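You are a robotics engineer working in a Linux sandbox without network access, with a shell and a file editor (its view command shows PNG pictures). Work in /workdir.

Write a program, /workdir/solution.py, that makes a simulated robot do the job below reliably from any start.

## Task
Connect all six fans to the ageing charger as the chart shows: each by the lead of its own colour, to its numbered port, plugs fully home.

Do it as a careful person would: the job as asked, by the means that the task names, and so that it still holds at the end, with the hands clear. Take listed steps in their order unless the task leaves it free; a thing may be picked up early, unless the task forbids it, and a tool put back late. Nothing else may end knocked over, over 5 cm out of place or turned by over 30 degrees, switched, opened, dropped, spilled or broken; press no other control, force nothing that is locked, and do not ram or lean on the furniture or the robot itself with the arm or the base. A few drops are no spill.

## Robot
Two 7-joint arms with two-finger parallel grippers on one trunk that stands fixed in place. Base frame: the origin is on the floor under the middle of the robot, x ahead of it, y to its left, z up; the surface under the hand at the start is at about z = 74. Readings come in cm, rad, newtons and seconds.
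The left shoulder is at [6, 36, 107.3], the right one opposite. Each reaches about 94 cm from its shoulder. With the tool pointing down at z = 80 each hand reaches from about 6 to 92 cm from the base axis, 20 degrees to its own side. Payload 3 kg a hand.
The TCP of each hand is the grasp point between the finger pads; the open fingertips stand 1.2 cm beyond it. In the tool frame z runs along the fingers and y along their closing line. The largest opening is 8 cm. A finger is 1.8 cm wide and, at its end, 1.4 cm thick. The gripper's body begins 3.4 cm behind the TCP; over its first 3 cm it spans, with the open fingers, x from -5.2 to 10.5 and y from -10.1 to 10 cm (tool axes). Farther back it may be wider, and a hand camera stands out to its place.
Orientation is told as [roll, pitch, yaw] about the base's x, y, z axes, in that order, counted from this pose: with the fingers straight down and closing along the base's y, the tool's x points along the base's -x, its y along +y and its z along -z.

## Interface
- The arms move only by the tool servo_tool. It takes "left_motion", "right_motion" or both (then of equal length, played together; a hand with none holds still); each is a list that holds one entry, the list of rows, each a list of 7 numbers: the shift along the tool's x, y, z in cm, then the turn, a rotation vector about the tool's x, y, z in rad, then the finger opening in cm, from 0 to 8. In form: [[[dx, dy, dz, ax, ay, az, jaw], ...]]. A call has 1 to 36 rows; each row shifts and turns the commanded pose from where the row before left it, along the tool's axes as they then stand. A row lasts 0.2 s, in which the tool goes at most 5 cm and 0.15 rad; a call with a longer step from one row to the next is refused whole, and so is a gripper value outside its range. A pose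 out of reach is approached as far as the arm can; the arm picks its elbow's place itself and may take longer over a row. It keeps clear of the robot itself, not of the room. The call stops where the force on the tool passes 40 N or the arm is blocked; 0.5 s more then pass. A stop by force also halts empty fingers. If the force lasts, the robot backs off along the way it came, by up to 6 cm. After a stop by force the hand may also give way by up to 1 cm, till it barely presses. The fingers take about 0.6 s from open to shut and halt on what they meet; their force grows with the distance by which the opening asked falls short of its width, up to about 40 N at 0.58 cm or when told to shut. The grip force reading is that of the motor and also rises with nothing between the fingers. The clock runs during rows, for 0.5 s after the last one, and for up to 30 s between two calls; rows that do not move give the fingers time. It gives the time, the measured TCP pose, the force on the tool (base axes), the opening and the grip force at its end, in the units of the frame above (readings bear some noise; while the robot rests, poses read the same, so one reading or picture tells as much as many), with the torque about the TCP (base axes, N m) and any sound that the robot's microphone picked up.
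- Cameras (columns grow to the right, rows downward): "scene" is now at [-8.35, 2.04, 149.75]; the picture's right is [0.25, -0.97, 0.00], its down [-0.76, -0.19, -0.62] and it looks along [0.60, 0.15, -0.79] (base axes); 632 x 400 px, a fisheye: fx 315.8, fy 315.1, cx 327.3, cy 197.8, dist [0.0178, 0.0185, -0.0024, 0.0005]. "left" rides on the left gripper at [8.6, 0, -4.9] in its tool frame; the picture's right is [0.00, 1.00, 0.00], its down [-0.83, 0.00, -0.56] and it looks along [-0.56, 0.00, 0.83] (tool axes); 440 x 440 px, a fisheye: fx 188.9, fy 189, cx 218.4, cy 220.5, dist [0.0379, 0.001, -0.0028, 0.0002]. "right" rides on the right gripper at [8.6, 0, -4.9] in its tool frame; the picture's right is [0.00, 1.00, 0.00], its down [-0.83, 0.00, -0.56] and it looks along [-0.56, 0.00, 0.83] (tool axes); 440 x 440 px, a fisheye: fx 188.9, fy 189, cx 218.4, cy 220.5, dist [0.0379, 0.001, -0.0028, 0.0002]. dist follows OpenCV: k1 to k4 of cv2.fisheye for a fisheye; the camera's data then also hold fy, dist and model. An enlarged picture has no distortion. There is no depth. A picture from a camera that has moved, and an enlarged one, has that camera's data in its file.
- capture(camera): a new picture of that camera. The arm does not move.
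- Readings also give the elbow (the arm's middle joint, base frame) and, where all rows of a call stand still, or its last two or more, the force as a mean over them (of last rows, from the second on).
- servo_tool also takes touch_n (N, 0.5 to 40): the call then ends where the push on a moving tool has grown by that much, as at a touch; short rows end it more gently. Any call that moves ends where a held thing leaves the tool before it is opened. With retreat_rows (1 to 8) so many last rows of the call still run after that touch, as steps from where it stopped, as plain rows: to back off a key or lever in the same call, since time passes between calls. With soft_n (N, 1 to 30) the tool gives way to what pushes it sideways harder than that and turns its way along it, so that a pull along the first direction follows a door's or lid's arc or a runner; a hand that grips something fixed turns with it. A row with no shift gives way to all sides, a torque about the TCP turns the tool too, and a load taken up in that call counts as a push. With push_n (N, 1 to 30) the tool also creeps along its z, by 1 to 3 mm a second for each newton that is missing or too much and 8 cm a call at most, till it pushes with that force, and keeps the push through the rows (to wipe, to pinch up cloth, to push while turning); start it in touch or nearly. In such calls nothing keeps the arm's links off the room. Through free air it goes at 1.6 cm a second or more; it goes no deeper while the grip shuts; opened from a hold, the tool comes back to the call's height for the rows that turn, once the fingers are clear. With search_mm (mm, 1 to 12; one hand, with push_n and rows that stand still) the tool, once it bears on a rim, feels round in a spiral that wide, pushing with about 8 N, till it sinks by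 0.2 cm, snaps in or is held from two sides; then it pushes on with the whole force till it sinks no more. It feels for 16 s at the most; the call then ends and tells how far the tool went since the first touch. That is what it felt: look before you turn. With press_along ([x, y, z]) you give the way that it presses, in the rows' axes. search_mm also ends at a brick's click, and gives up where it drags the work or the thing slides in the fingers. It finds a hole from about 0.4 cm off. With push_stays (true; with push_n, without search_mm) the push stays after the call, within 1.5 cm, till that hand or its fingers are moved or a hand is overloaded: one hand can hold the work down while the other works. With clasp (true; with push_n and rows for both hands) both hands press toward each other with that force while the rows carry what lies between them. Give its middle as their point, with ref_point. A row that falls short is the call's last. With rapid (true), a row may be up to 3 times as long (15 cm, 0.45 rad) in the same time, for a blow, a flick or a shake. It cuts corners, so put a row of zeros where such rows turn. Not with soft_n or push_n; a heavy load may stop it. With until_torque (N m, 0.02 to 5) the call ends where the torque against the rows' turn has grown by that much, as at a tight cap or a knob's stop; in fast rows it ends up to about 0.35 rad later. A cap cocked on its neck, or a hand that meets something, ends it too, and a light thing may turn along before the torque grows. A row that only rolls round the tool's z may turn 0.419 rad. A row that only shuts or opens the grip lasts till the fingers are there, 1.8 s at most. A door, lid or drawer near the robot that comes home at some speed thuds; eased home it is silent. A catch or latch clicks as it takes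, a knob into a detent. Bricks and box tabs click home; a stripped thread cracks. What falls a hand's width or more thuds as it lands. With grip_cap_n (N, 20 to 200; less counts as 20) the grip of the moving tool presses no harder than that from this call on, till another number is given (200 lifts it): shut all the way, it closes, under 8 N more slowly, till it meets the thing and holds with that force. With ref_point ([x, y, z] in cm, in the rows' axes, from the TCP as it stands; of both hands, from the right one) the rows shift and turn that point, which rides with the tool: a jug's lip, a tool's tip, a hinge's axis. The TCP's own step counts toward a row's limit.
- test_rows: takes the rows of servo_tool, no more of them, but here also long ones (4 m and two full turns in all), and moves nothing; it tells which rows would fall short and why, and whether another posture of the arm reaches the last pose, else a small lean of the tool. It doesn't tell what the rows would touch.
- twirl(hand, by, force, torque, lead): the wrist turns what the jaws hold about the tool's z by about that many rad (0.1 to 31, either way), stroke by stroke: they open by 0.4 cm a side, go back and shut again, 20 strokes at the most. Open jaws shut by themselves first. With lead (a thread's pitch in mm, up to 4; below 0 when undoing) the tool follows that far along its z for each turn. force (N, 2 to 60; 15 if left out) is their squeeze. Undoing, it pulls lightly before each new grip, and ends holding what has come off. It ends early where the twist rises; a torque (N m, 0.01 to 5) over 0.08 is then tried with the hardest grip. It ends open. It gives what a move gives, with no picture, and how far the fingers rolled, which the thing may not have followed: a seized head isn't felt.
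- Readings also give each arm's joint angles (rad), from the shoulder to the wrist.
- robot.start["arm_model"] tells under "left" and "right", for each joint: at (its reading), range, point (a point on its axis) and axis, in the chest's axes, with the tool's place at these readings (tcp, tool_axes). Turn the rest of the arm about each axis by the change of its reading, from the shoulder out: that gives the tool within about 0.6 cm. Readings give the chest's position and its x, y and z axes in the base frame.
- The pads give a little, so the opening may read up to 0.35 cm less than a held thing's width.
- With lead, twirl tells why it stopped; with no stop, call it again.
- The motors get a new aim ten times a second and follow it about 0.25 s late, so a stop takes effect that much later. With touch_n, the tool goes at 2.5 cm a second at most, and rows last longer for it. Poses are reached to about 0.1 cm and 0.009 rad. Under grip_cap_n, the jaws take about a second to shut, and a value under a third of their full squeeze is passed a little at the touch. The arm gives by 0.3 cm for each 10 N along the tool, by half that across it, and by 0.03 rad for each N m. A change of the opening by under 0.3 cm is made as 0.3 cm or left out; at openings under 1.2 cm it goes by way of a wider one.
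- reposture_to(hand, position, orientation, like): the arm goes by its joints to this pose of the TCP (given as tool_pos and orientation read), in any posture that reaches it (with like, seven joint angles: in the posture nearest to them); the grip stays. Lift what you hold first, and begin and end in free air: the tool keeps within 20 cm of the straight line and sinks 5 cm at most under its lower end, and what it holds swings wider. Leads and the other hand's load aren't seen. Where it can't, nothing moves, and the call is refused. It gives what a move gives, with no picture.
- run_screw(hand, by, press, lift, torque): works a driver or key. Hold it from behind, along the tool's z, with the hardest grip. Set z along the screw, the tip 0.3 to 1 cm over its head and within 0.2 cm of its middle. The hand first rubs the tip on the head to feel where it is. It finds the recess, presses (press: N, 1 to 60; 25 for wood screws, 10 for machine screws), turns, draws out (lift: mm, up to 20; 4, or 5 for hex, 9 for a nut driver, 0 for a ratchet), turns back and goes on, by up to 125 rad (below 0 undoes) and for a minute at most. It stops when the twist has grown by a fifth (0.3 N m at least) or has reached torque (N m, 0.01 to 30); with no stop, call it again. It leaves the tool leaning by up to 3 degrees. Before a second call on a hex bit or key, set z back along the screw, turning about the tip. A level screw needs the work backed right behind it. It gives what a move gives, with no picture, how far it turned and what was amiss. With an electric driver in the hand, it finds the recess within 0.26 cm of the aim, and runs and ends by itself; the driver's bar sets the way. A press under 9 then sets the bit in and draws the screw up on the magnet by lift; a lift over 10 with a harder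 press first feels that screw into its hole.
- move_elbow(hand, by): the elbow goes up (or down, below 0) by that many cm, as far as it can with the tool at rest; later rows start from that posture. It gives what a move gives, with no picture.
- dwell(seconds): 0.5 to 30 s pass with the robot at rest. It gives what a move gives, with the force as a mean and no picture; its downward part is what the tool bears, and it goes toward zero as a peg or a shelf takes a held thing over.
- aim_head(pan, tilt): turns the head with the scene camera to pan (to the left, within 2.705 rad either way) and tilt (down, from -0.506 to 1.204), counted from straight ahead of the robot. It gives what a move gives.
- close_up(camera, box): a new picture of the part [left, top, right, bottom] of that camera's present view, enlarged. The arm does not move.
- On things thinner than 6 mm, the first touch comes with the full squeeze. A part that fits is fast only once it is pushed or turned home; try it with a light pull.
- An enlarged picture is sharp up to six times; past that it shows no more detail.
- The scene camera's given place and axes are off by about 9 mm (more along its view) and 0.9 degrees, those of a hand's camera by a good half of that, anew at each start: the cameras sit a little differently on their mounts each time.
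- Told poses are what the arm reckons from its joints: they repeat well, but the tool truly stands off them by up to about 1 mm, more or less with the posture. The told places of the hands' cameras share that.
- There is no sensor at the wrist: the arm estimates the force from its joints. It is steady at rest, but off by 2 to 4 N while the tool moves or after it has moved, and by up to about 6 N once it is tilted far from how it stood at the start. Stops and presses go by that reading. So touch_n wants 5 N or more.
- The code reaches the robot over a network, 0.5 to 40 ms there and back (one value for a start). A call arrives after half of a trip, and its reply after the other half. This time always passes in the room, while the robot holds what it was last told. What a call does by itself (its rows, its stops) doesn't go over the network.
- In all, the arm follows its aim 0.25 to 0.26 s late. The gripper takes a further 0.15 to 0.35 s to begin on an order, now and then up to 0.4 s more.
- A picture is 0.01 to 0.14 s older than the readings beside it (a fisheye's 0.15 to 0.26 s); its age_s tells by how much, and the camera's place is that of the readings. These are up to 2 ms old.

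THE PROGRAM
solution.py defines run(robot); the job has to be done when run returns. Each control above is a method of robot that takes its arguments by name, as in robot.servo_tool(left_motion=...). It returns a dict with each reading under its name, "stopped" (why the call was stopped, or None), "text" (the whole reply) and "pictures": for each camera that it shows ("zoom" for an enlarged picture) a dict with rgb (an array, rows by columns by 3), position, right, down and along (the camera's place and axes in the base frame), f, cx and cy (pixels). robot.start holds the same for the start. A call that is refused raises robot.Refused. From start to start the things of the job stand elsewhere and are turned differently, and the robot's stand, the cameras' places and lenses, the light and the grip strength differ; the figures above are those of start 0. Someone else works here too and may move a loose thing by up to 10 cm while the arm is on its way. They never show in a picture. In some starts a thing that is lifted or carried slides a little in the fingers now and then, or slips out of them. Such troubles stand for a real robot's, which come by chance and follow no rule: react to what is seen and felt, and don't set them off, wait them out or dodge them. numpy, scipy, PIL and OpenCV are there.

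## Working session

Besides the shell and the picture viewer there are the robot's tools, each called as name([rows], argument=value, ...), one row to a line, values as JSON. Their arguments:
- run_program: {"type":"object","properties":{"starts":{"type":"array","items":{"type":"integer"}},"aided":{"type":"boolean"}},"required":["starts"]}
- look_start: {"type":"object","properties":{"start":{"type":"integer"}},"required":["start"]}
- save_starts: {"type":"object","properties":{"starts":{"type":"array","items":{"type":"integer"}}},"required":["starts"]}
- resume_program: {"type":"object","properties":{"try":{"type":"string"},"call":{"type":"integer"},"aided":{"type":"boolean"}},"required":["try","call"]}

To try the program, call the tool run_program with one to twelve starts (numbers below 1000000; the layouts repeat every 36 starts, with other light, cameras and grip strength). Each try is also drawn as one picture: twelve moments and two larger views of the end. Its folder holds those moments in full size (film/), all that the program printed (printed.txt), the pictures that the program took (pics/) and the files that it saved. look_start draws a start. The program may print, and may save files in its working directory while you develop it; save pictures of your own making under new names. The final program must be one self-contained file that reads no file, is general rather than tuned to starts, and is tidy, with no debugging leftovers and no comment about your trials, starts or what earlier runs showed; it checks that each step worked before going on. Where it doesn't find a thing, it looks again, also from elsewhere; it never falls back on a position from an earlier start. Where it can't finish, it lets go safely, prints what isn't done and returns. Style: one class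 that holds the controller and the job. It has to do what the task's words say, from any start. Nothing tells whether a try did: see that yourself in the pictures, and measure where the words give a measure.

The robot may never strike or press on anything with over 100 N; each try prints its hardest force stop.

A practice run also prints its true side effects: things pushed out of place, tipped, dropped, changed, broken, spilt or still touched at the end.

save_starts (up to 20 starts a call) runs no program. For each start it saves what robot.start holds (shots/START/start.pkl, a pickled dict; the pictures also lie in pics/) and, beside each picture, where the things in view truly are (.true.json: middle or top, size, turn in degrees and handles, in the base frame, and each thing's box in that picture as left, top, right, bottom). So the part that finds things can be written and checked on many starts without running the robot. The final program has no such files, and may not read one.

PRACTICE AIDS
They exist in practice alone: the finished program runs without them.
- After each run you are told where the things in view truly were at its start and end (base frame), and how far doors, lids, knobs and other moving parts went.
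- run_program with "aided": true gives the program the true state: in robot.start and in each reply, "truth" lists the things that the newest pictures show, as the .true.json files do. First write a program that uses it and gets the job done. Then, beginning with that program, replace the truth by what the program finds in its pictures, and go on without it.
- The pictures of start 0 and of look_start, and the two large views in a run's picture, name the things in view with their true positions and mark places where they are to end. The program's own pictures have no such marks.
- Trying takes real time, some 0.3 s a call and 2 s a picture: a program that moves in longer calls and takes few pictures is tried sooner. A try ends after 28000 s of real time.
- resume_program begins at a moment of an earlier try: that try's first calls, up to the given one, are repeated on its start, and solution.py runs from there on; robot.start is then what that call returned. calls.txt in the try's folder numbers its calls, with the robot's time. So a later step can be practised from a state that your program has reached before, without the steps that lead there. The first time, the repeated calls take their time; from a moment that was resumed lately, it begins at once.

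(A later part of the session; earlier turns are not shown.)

```bash
cd /workdir && cp final.py solution.py && cat brief.py && python3 brief.py runs/079_start1868 2>/dev/null | head -100; grep -c . runs/079_start1868/notes.txt; grep "=====" runs/079_start1868/notes.txt | cut -c1-90
```

```text
# brief.py run : one line per attempt
import sys,re,glob
ALL='-a' in sys.argv
def show(cur):
    t=' '.join(cur)
    if t and (ALL or re.search(r'FAIL|\+|lay|\[|seat|NOMOUTH|down',t) or not t.endswith('ok')): print(t)
for run in [a for a in sys.argv[1:] if a!='-a']:
    if '_' not in run: run=sorted(glob.glob(f'runs/*_start{run}'))[-1][5:]
    print('##',run); cur=[]
    def num(t): return [float(x) for x in re.findall(r"-?\d+\.\d*(?:e-?\d+)?",t)]
    def f(t,idx,d=2):
        v=num(t); return ' '.join(f"{v[i]:.{d}f}" for i in idx if i<len(v))
    for l in open(f'runs/{run}/notes.txt'):
        w=l.split()
        if len(w)<3 or not w[1].startswith('#'): continue
        k=w[2]; rest=' '.join(w[3:]).replace('np.float64','').replace('np.','')
        if k=='=====':
            show(cur)
            cur=[w[1],re.sub(r"[(),'\d.]",'',rest).strip().replace('narrow','N').replace('wide','W')]
        elif k=='inspect': cur.append(f"{w[5][0].upper()} s{f(rest,[0])} @{f(rest,[1,2,3],1)} rpy {f(rest,[4,5,6],1)}")
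        elif k=='grip': cur.append(f"| g {f(rest,[0,1,2],1)}{'' if 'True' in rest else ' INDIRECT'}"+(f" skew{f(rest,[6],1)}" if len(num(rest))>6 and abs(num(rest)[6])>.1 else ''))
        elif k=='entry': cur+=[] if rest=='None' else [f"entry {f(rest,[0,1],1)}"]
        elif k=='down': cur+=[f"down {f(rest,[3,4,5])}"] if max(abs(x) for x in num(rest)[3:])>0.12 else []
        elif k=='took': cur.append(f"w{f(rest,[0])}")
        elif k=='held': cur.append(f"| h s{f(rest,[0])} {f(rest,[2,4])} rpy {f(rest,[5,6,7])}")
        elif k=='mouth': cur+=['NOMOUTH'] if rest=='None' else []
        elif k=='push': cur.append((f"{f(rest,[2])}{' snap' if 'snap' in rest else ''}]" if cur[-1].startswith('[press') and not cur[-1].endswith(']') else f"| p {f(rest,[0,2])} {f(rest,[1],0)}N "+('ok' if 'snap' in rest else 'FAIL')))
        elif k=='pressing': cur.append(f"[press {w[3][2:5]}{w[4][1]}")
        elif k=='step': pass
        elif k=='pads': cur+=[f'[PADS {f(rest,[0,1])}]'] if max(num(rest)[:2])>0.03 else []
        elif k=='unhook': cur+=[f'unhook{f(rest,[0],1)}'] if abs(num(rest)[0])>0.1 else []
        elif k=='press': cur.append(f"[press {w[3][2:5]}{w[4][1]} {f(rest,[0])}{' snap' if 'snap' in rest else ''}]")
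        elif k=='harder': cur.append('+')
        elif k=='anchor': cur.append(f"anchor {f(rest,[0,1,2],0)}{' tangled' if 'True' in rest else ''}")
        elif k=='lay': cur.append(f"| lay {f(rest,[0,1,3],1)}")
        elif k=='seat':
            v=num(rest)
            if v[0]<0.7 or abs(v[1])>0.14 or max(abs(v[5]),abs(v[6]))>0.125: cur.append(f"\n     {w[1]} seat {w[3][2:-2]} {w[4][1]} s{f(rest,[0,1,2,3,5,6])}")
        elif k in('calibrate','fans'): pass
        else: cur.append(f"[{w[1]} {k} {rest[:70]}]".replace('stopped stopped in','stop'))
    show(cur)
## runs/079_start1868
769
46 #33 ===== ('pink', 'narrow') 139.79 135.81
81 #60 ===== ('white', 'narrow') 139.79 127.8
114 #87 ===== ('blue', 'narrow') 139.79 126.89
151 #115 ===== ('yellow', 'narrow') 128.19 139.71
185 #142 ===== ('green', 'narrow') 127.6 139.7
219 #169 ===== ('green', 'wide') 126.29 139.7
261 #201 ===== ('green', 'wide') 139.69 135.78
311 #234 ===== ('green', 'wide') 139.79 135.8
353 #263 ===== ('white', 'wide') 125.29 139.39
382 #284 ===== ('white', 'wide') 123.39 139.4
421 #312 ===== ('purple', 'narrow') 122.5 139.4
461 #337 ===== ('purple', 'narrow') 139.69 130.59
470 #346 ===== ('purple', 'wide') 139.69 135.69
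506 #372 ===== ('purple', 'narrow') 139.69 128.9
542 #399 ===== ('purple', 'narrow') 139.69 133.59
584 #428 ===== ('yellow', 'wide') 139.69 134.49
629 #464 ===== ('blue', 'wide') 139.69 123.2
680 #502 ===== ('purple', 'wide') 125.69 139.29
735 #542 ===== ('purple', 'wide') 139.7 129.69
773 #570 ===== ('purple', 'narrow') 139.72 124.7
802 #591 ===== ('pink', 'wide') 139.69 135.9
841 #620 ===== ('purple', 'narrow') 139.7 123.2
865 #638 ===== ('purple', 'narrow') 139.7 135.19
935 #685 ===== ('pink', 'wide') 139.59 127.37
1002 #732 ===== ('pink', 'wide') 139.61 124.91
1038 #761 ===== ('pink', 'narrow') 139.61 123.79
1061 #780 ===== ('pink', 'narrow') 136.29 138.48
1086 #798 ===== ('pink', 'narrow') 136.3 138.1
1171 #848 ===== ('pink', 'wide') 139.5 110.01
1217 #885 ===== ('pink', 'narrow') 139.49 130.0
1247 #906 ===== ('pink', 'narrow') 139.49 126.22
1272 #925 ===== ('pink', 'narrow') 139.5 125.22
1298 #944 ===== ('pink', 'wide') 139.5 125.69
1307 #953 ===== ('pink', 'wide') 139.5 130.09
1337 #973 ===== ('pink', 'narrow') 139.47 126.3
1364 #994 ===== ('purple', 'narrow') 139.5 124.9
1403 #1023 ===== ('purple', 'narrow') 139.49 135.71
1440 #1050 ===== ('pink', 'narrow') 139.48 118.3
1471 #1071 ===== ('pink', 'wide') 139.48 127.91
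1499 #1089 ===== ('pink', 'narrow') 139.5 135.7
1526 #1107 ===== ('pink', 'narrow') 139.51 133.29
1568 #1133 ===== ('pink', 'wide') 139.51 131.61
1581 #1146 ===== ('pink', 'narrow') 139.51 135.81
1612 #1167 ===== ('pink', 'narrow') 139.51 137.21
1649 #1194 ===== ('pink', 'wide') 139.51 127.61
1678 #1214 ===== ('pink', 'wide') 139.51 132.89
1710 #1235 ===== ('pink', 'wide') 139.51 131.4
1725 #1249 ===== ('pink', 'wide') 139.49 129.82
1778 #1290 ===== ('pink', 'wide') 139.49 136.1
1809 #1312 ===== ('pink', 'wide') 139.49 132.29
1834 #1330 ===== ('pink', 'wide') 139.49 132.71
1865 #1351 ===== ('pink', 'wide') 139.49 135.99
2006 #1439 ===== ('end',) 139.28 139.81
```

View /workdir/runs/079_start1868/film.png

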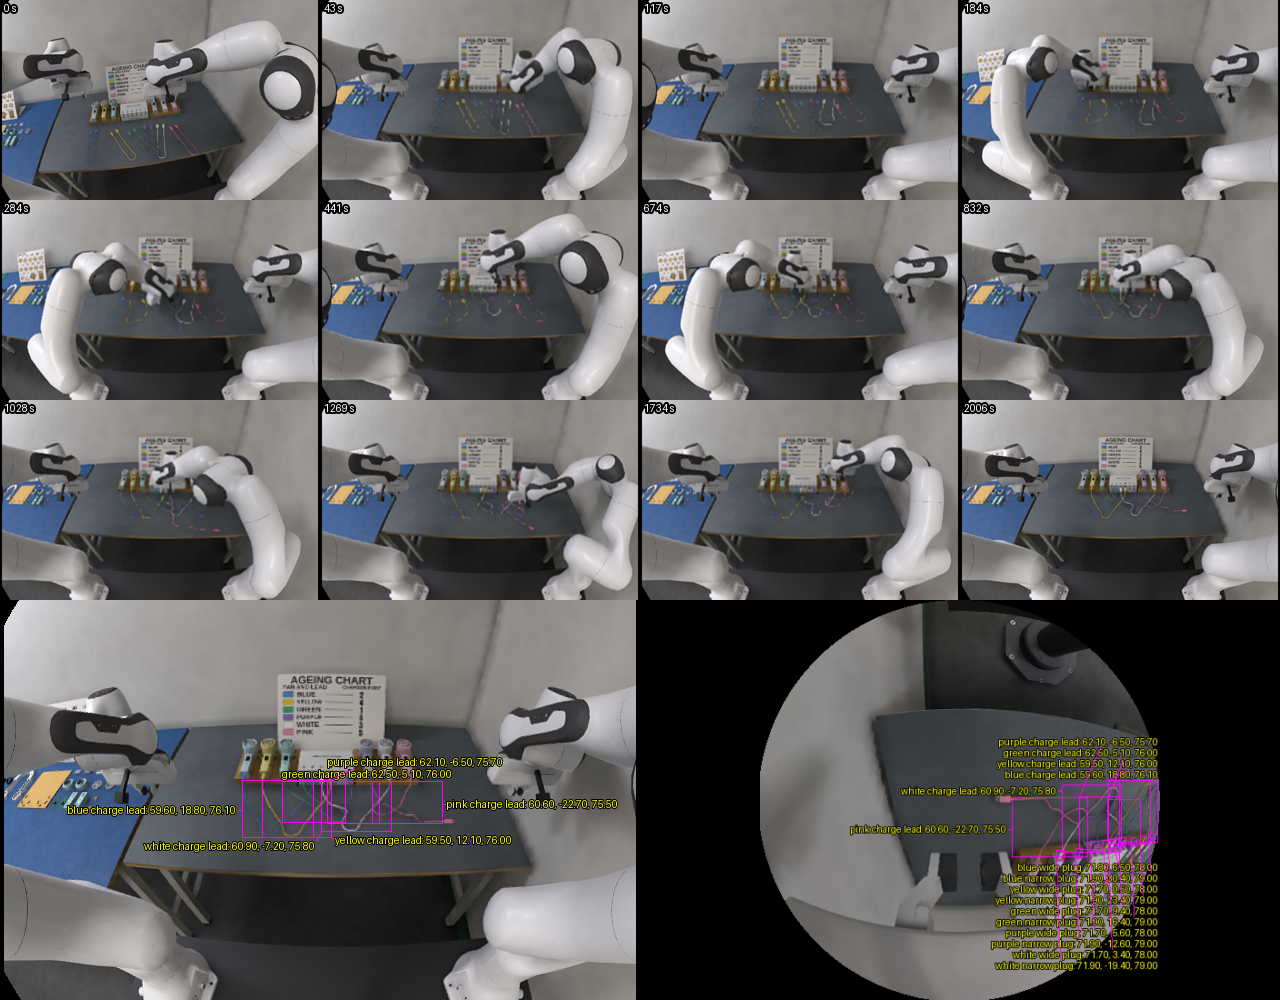

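```bash
cd /workdir && python3 brief.py 079_start1868 | cut -c1-330
```

```text
## 079_start1868
#33 pink N [#35 home in True [-11.9 -26.15 0.5 ]] R s1.00 @-11.8 -26.1 0.4 rpy 0.0 -0.0 0.3 | g 0.0 -0.8 0.1 w1.11 | h s1.00 0.85 -1.01 rpy -0.00 -0.03 -0.00 | p 0.21 0.21 17N ok
#60 white N [#62 home in True [ -9.75 -18. 0.5 ]] R s0.91 @-9.7 -18.0 0.4 rpy 0.1 0.0 -0.2 | g 0.0 -0.8 0.1 w1.11 | h s1.00 0.69 -0.91 rpy -0.00 -0.02 -0.00 | p 0.12 0.12 17N ok
#87 blue N [#90 home in True [-7.186 31.416 0.5 ]] L s1.00 @-7.1 31.4 0.4 rpy 0.0 -0.0 0.0 | g 0.0 -0.8 0.1 w1.11 | h s1.00 0.83 -0.87 rpy 0.00 -0.01 0.00 | p 0.20 0.20 13N ok
#115 yellow N [#117 home in True [-10.547 16.468 0.5 ]] L s1.00 @-10.6 16.4 0.4 rpy 0.0 -0.0 0.5 | g 0.0 -0.8 0.1 w1.11 | h s1.00 0.75 -0.85 rpy 0.00 -0.01 0.00 | p 0.21 0.21 14N ok
#142 green N [#144 home in True [-12.556 4.27 0.5 ]] L s1.00 @-12.4 4.4 0.4 rpy 0.0 -0.0 0.5 | g 0.0 -0.8 0.1 w1.11 | h s1.00 0.87 -0.91 rpy 0.00 -0.02 0.00 | p 0.27 0.27 12N ok
#169 green W [#171 home in True [-9.656 1.57 0.5 ]] L s1.00 @-9.7 1.6 0.4 rpy 0.0 0.0 0.8 | g 0.0 -1.1 0.1 w1.52 [#182 stop row 6 ( left hand): the held thing left the tool; the comma]
#201 green W [#204 home in True [-9.158 1.667 0.5 ]] L s1.00 @-9.1 1.6 0.4 rpy 0.0 0.0 1.0 | g 1.9 -0.3 0.1 skew-0.1 w1.55 [#215 stop row 6 ( left hand): the held thing left the tool; the comma]
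#234 green W [#237 home in True [-8.608 1.467 0.5 ]] L s1.00 @-8.6 1.5 0.4 rpy 0.0 0.0 1.0 | g 2.1 -1.8 0.1 w1.52 | h s1.00 2.02 -0.95 rpy -0.00 -0.01 0.03 | p 0.24 0.24 13N ok
#263 white W [#265 home in True [ -8.669 -12.833 0.5 ]] L s0.99 @-8.7 -12.9 0.4 rpy -0.0 -0.0 -1.2 | g 2.9 0.2 0.1 INDIRECT skew0.6 anchor -14 -1 12 w1.52 | lay -16.9 -15.9 -1.2
#284 white W [#286 home in True [-16.7 -16.85 0.5 ]] L s0.98 @-16.7 -16.8 0.6 rpy -0.0 0.1 -1.5 | g 0.0 -1.1 0.4 w1.52 | h s1.00 1.13 -0.86 rpy 0.00 -0.02 -0.00 | p 0.11 0.11 15N ok
#312 purple N [#315 home in True [-6.1 -7.1 0.5]] [#317 home in True [-6. -7.2 0.5]] R s0.82 @-6.1 -7.1 0.4 rpy -0.0 -0.0 -0.8 | g 4.6 -4.0 0.1 INDIRECT skew0.2 anchor -23 -0 18 w0.26 unhook-4.4 | lay -12.7 -8.7 -0.7
#337 purple N [#339 home in True [-12.6 -5.2 0.5]] [#341 home in True [ -8.7 -11.5 0.5]] [#343 home in True [-12.6 -5.4 0.5]]
#346 purple W [#348 home in True [-8.7 -9.4 0.5]] R s0.75 @-8.6 -9.6 0.8 rpy 0.0 0.3 -0.8 | g 0.5 -1.8 1.1 entry -2.0 0.0 w0.26 unhook-4.5 | lay -9.7 -8.5 -0.8
#372 purple N [#374 home in True [ -6.9 -10. 0.5]] R s1.00 @-6.9 -10.0 0.7 rpy 0.0 0.2 -0.9 | g 2.5 -1.6 0.8 INDIRECT skew0.3 anchor -21 3 18 entry 0.5 -0.5 w1.11 | lay -17.5 -13.8 -1.2
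#399 purple N [#401 home in True [-17. -15.05 0.5 ]] R s1.00 @-17.0 -15.1 0.9 rpy -0.1 0.4 -1.9 | g 2.9 0.2 0.5 INDIRECT skew0.5 anchor -18 2 18 entry 0.0 0.0 w1.11 | lay -19.2 -16.2 -1.2
#428 yellow W [#430 home in True [-8.8 12.8 0.5]] R s0.94 @-8.8 12.8 0.4 rpy 0.0 0.0 0.5 | g 0.0 -1.8 0.1 entry 0.0 0.5 w1.52 | h s1.00 1.82 -0.89 rpy -0.00 -0.00 -0.01 | p 0.14 0.14 19N ok
#464 blue W [#467 home in True [-7.089 27.266 0.5 ]] L s0.96 @-7.1 27.3 0.5 rpy 0.0 0.0 0.1 | g 0.0 -1.8 0.1 entry 0.0 -0.5 w1.52 | h s1.00 1.83 -0.85 rpy 0.00 -0.01 0.04 | p -0.15 -0.04 31N FAIL
#502 purple W [#505 home in True [-7.3 -6.8 0.5]] R s1.00 @-7.3 -6.8 0.8 rpy -0.0 0.3 -1.5 | g 3.5 -0.5 0.7 INDIRECT skew1.1 anchor -8 0 7 entry 0.0 0.0 w1.59 | lay -11.9 -8.3 -1.2
#542 purple W [#544 home in True [-10.65 -10.35 0.5 ]] R s1.00 @-10.7 -10.4 0.8 rpy -0.0 0.3 -1.6 | g 0.5 -0.7 0.7 skew0.1 w1.52 | h s1.00 0.68 -1.00 rpy 0.01 0.11 -0.00 | p 0.06 0.06 17N ok
#570 purple N [#572 home in True [-18.85 -15.7 0.5 ]] R s1.00 @-19.0 -15.8 0.7 rpy -0.1 0.3 -1.9 | g 2.8 -0.5 0.6 INDIRECT skew0.6 anchor -17 2 18 w1.11 | lay -22.2 -18.8 -1.2
#591 pink W [#593 home in True [-13.2 -22.4 0.5]] R s1.00 @-13.1 -22.3 0.4 rpy -0.0 0.0 0.3 | g 0.0 -1.8 0.1 w1.52 | h s1.00 1.72 -0.74 rpy -0.00 -0.08 0.00 | p -0.00 0.00 19N ok
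#620 purple N [#622 home in True [-20.3 -18.15 0.5 ]] R s0.93 @-20.4 -18.2 0.6 rpy -0.1 0.2 -2.2 | g 4.0 -0.5 0.8 INDIRECT skew0.9 anchor -14 -12 8
#638 purple N [#640 home in True [-20.301 -18.212 0.5 ]] R s0.94 @-20.3 -18.2 0.6 rpy -0.1 0.2 -2.0 | g 3.0 -1.8 0.8 INDIRECT skew0.6 anchor -16 -12 7 w1.11 | lay -22.6 -24.4 -1.2 [#654 heard pop] [#660 heard pop] 
     #668 seat blue w s1.00 -0.16 -0.01 -0.01 -0.00 -0.01 
     #681 seat pink n s0.04 -0.16 -0.29 0.01 -0.05 -0.07 
     #681 seat pink n s0.04 -0.66 -0.26 0.09 -0.05 -0.17 
     #685 seat pink n s0.10 -0.14 0.00 -0.01 -0.07 -0.08 
     #685 seat pink n s0.12 -0.28 0.03 0.21 -0.09 -0.01
#685 pink W [#687 home in True [-7.1 -6.1 0.5]] [#689 home in True [-7.1 -6.1 0.5]] R s0.82 @-7.1 -6.1 0.6 rpy 0.0 0.2 0.2 | g 2.1 0.2 0.3 INDIRECT anchor -25 -8 18 entry 0.0 0.5 w1.52 | lay -7.1 -12.0 -0.2 
     #723 seat blue w s1.00 -0.15 -0.02 -0.09 -0.01 -0.02
#732 pink W [#734 home in True [ -7.25 -12.1 0.5 ]] R s1.00 @-7.2 -12.1 0.5 rpy 0.0 0.1 -0.2 | g 0.0 -1.8 0.3 w1.52 | h s1.00 1.86 -0.91 rpy -0.01 -0.02 0.00 | p 0.10 0.11 17N ok
#761 pink N [#765 home in False [ -3.025 -28.5 0.401]] [#769 home in False [ -3.025 -28.5 0.401]] [#773 home in False [ -3.025 -28.5 0.401]]
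#780 pink N [#783 home in True [-3.836 -4.063 0.5 ]] [#785 home in True [-3.736 -4.563 0.5 ]] R s0.00 @-3.7 -4.6 0.5 rpy 0.0 0.0 0.1
#798 pink N [#803 home in True [-16.285 -7.373 0.5 ]] R s0.65 @-16.0 -6.9 1.0 rpy -1.5 0.2 -2.9 [#809 topple 1.0 [(True_, True), (True_, False)]] [#809 topple -1.0 [(True_, True), (True_, False)]] | g 4.5 -4.0 1.9 INDIRECT skew-0.3 anchor -29 -15 18 tangled w0.22 | lay -15.1 -24.3 -0.6 [#817 heard pop] 
     #833 seat blue w s1.00 -0.17 -0.01 -0.02 0.00 -0.02 [#838 fell short right [ 0.169 -6.122 0.047] [ 0.004 0.002 -0.01 ] [-2.8 -0.6 0.1] 
     #839 seat yellow w s1.00 -0.03 -0.01 0.15 -0.03 -0.13 [#843 fell short right [-0.035 -5.131 0.017] [-0. -0.003 -0.003] [-2.1 -0.6 1.4]]
#848 pink W [#850 fell short right [-0.153 -2.582 0.55 ] [ 0.001 -0.003 0.007] [-2. -1.3 0.7]] [#853 fell short right [ 1.924 -7.662 -4.09 ] [ 0.001 -0.003 0.007] [-1.9 -0.9 0.] [#855 fell short right [-0.229 -0.19 -2.108] [-0.001 -0.003 -0.009] [-1.3 1.6 -0.] [#857 home in True [-12.7 -15.85 0.5 ]] [#859 home in True [-12.4 -15
#885 pink N [#887 home in True [-10.1 -25.65 0.5 ]] [#889 home in True [-10.2 -25.55 0.5 ]] R s0.65 @-10.1 -25.6 1.2 rpy 1.4 -0.0 0.1 [#895 topple 1.0 [(True_, True), (True_, True)]] [#898 stop row 5 ( touch 6] [#899 rolled [ 0.029 -0.031 1.796] [-3.8 -1.6 8.1]] [#900 rolled [0.095 0.58 1.808] [-3.8 -1.4 8.8]] [#901 rolled [0.05
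#906 pink N [#908 home in True [-10.014 -25.403 0.5 ]] R s0.63 @-9.9 -25.4 1.0 rpy 0.2 -0.0 0.2 | g 0.0 -0.8 0.7 w0.78 | lay -10.7 -25.5 0.2 [#921 stop row 8 ( touch 7]
#925 pink N [#927 home in True [ -9.931 -25.386 0.5 ]] R s0.67 @-10.0 -25.4 1.0 rpy 0.1 -0.0 0.1 | g 1.9 -1.6 0.7 w0.78 | lay -11.6 -25.6 0.1 [#940 stop row 8 ( touch 7]
#944 pink W [#946 home in True [-10.031 -25.686 0.5 ]] [#948 home in True [-15.331 -19.586 0.5 ]] [#950 home in True [-10.031 -25.686 0.5 ]]
#953 pink W [#955 home in True [-10.1 -25.55 0.5 ]] [#960 stop row 8 ( right hand): the arm was blocked (forearm on someth] [#960 joints [1.927, -0.639, -1.862, 2.225, -0.89, 0.812, 0.618] [20.59, -52.69, 13] R s1.00 @-10.1 -25.5 0.8 rpy -1.5 -0.0 0.1 [#962 topple 1.0 [(True_, True), (True_, True)]] [#965 stop row 4 ( touch 6] [
#973 pink N [#975 home in True [-10.5 -25.85 0.5 ]] [#977 home in True [-10. -25.65 0.5 ]] R s0.66 @-9.7 -25.6 1.0 rpy -0.0 -0.0 0.2 | g 2.0 -0.1 0.8 w0.78 | lay -9.9 -25.6 0.2 [#990 stop row 8 ( touch 7]
#994 purple N [#996 home in True [-21.1 -23.7 0.5]] R s1.00 @-21.1 -23.7 0.7 rpy -0.1 0.2 -2.0 | g 2.8 -0.5 0.6 INDIRECT skew0.6 anchor -11 -8 18 entry 0.5 0.0 w1.11 | lay -22.2 -27.8 -1.2
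#1023 purple N [#1025 home in True [-22.2 -26.35 0.5 ]] R s1.00 @-22.2 -26.5 0.7 rpy -0.0 0.3 -1.7 | g 0.3 -0.8 0.6 skew0.1 w1.15 | h s1.00 0.74 -0.91 rpy 0.01 -0.03 -0.00 | p 0.29 0.29 17N ok
#1050 pink N [#1052 home in True [ -9.958 -25.729 0.5 ]] R s0.61 @-9.8 -25.7 1.0 rpy -0.0 -0.0 0.0 | g 2.8 0.9 0.8 INDIRECT anchor -12 -16 18 w0.78 | lay -9.7 -34.7 -1.0 [#1067 stop row 9 ( touch 7]
#1071 pink W [#1072 stop row 8 ( right hand): the arm was blocked; the commanded pos] [#1072 joints [1.302, -0.517, -1.395, 2.452, -0.677, 0.906, 0.773] [10.01, -52.0, 13] [#1077 home in True [ -9.532 -17.506 0.5 ]] [#1082 home in False [ -9.46 -17.424 0.5 ]] [#1086 home in True [-11.21 -19.624 0.5 ]]
#1089 pink N [#1091 home in True [-10.35 -33.8 0.5 ]] R s0.66 @-10.3 -33.9 1.0 rpy -1.2 -0.1 -0.9 [#1097 topple -1.0 [(True_, True), (True_, True)]] [#1100 stop row 6 ( touch 6] [#1101 rolled [0.008 0.196 1.658] [-3.4 1.2 8.7]] [#1102 rolled [ 0.003 -0.368 1.728] [-2. 1.3 8.3]] [#1103 rolled [ 0.024 -0.896 1.641] [-3.3 -1.2 8.3]
#1107 pink N [#1109 home in True [-10.61 -33.898 0.5 ]] R s0.56 @-10.5 -34.1 1.0 rpy -1.1 -0.1 -0.8 | g 2.0 -0.5 0.4 INDIRECT anchor -12 -19 18 tangled entry 0.5 0.0 w0.81 | lay -7.4 -41.5 -0.5
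#1133 pink W [#1134 heard thud] [#1137 home in True [ -8.26 -38.248 0.5 ]] [#1139 home in True [-11.16 -35.748 0.5 ]] [#1143 home in True [ -8.41 -37.798 0.5 ]]
#1146 pink N [#1148 home in True [-30.35 -28.65 0.5 ]] R s0.97 @-30.4 -28.7 0.4 rpy -0.0 0.0 -2.3 | g 3.2 -0.5 0.1 INDIRECT skew0.8 anchor -14 -18 18 w1.11 | lay -22.4 -33.5 -1.2
#1167 pink N [#1169 home in True [-22.15 -34.3 0.5 ]] R s1.00 @-22.2 -34.3 0.4 rpy -0.0 -0.0 -1.3 | g 0.0 -0.8 0.1 w1.15 | h s1.00 0.72 -0.92 rpy -0.00 -0.01 -0.00 | p 0.20 0.20 17N ok
#1194 pink W [#1196 home in True [ -8.35 -37.8 0.5 ]] R s1.00 @-8.4 -37.8 0.9 rpy 1.4 0.0 -0.8 [#1202 topple -1.0 [(True_, True), (True_, True)]] [#1205 stop row 5 ( touch 6] [#1206 rolled [0.004 0.447 1.705] [-5.1 2.7 8.9]] [#1207 rolled [-0.004 0.12 1.721] [-2. 3.4 8.9]] [#1208 rolled [ 0.038 -0.476 1.723] [-4. 2.9 9.7]] [#120
#1214 pink W [#1216 home in True [ -8.597 -38.586 0.5 ]] R s0.97 @-8.6 -38.6 0.8 rpy 1.6 0.0 -1.0 | g 2.0 -0.5 0.2 INDIRECT anchor -14 -21 18 tangled w0.81 | lay -7.4 -42.3 -0.5
#1235 pink W [#1238 heard thud] [#1239 home in True [ -1.7 -34.5 0.5]] [#1243 home in True [ -1.5 -34.6 0.5]] R s1.00 @-0.3 -35.2 0.9 rpy 1.5 0.0 -0.4 [#1249 topple 1.0 [(False, True), (False, True)]] [#1249 topple -1.0 [(False, True), (False, True)]] | g  INDIRECT
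#1249 pink W [#1253 home in True [ -1.568 -34.734 0.5 ]] R s1.00 @-0.3 -35.2 0.8 rpy 1.6 0.0 -0.4 [#1259 topple 1.0 [(False, True), (False, True)]] [#1259 topple -1.0 [(False, True), (False, True)]] [#1265 farther [array([ -8.15 , -29.103, 1.208]), array([ -8.08 , -27.967, 2.158]), a] | g 7.4 -9.0 1.6 INDIRECT entry -1.5 -2.0 w0
#1290 pink W [#1292 home in True [-10.971 -29.084 0.5 ]] [#1294 home in True [-10.971 -29.184 0.5 ]] R s1.00 @-11.0 -29.2 0.9 rpy -1.3 0.0 -0.2 [#1300 topple 1.0 [(True_, True), (True_, True)]] [#1303 stop row 5 ( touch 6] [#1304 rolled [ 0.073 -0.304 1.706] [-4.2 -0.1 7.5]] [#1305 rolled [0.075 0.021 1.794] [-7. -1.6 10.6]] [#1
#1312 pink W [#1314 home in True [-10.942 -29.012 0.5 ]] R s1.00 @-11.0 -29.1 0.8 rpy 1.5 0.0 -0.2 [#1320 topple -1.0 [(True_, True), (True_, True)]] [#1323 stop row 4 ( touch 6] [#1324 rolled [-0.039 0.366 1.728] [-3.5 3.2 8.4]] [#1325 rolled [ 0.066 -0.226 1.768] [-2.7 1. 8.2]] [#1326 rolled [ 0.071 -0.697 1.68 ] [-2.5 -1.7 7.
#1330 pink W [#1332 home in True [-10.398 -28.754 0.5 ]] R s1.00 @-10.5 -28.7 0.8 rpy 1.5 0.0 -0.2 | g 2.0 -0.5 0.1 INDIRECT anchor -13 -17 18 tangled w0.81 | lay -18.1 -40.8 -1.8
#1351 pink W [#1353 home in True [-17.65 -40.15 0.5 ]] R s1.00 @-17.8 -40.2 0.9 rpy 1.2 -0.0 -1.6 [#1359 topple 1.0 [(True_, True), (True_, True)]] [#1362 stop row 6 ( touch 6] [#1363 rolled [-0.056 0.244 1.728] [-0.5 0.2 6.9]] [#1364 rolled [-0.044 0.735 1.468] [0. 0.8 5.8]] [#1365 rolled [-0.06 0.879 0.903] [-5. 0.2 9. ]] [#13
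     #1378 seat blue w s1.00 -0.15 -0.00 -0.04 -0.01 -0.02 [press bluw 0.09] [press yelw 0.16]
#1439 end
```

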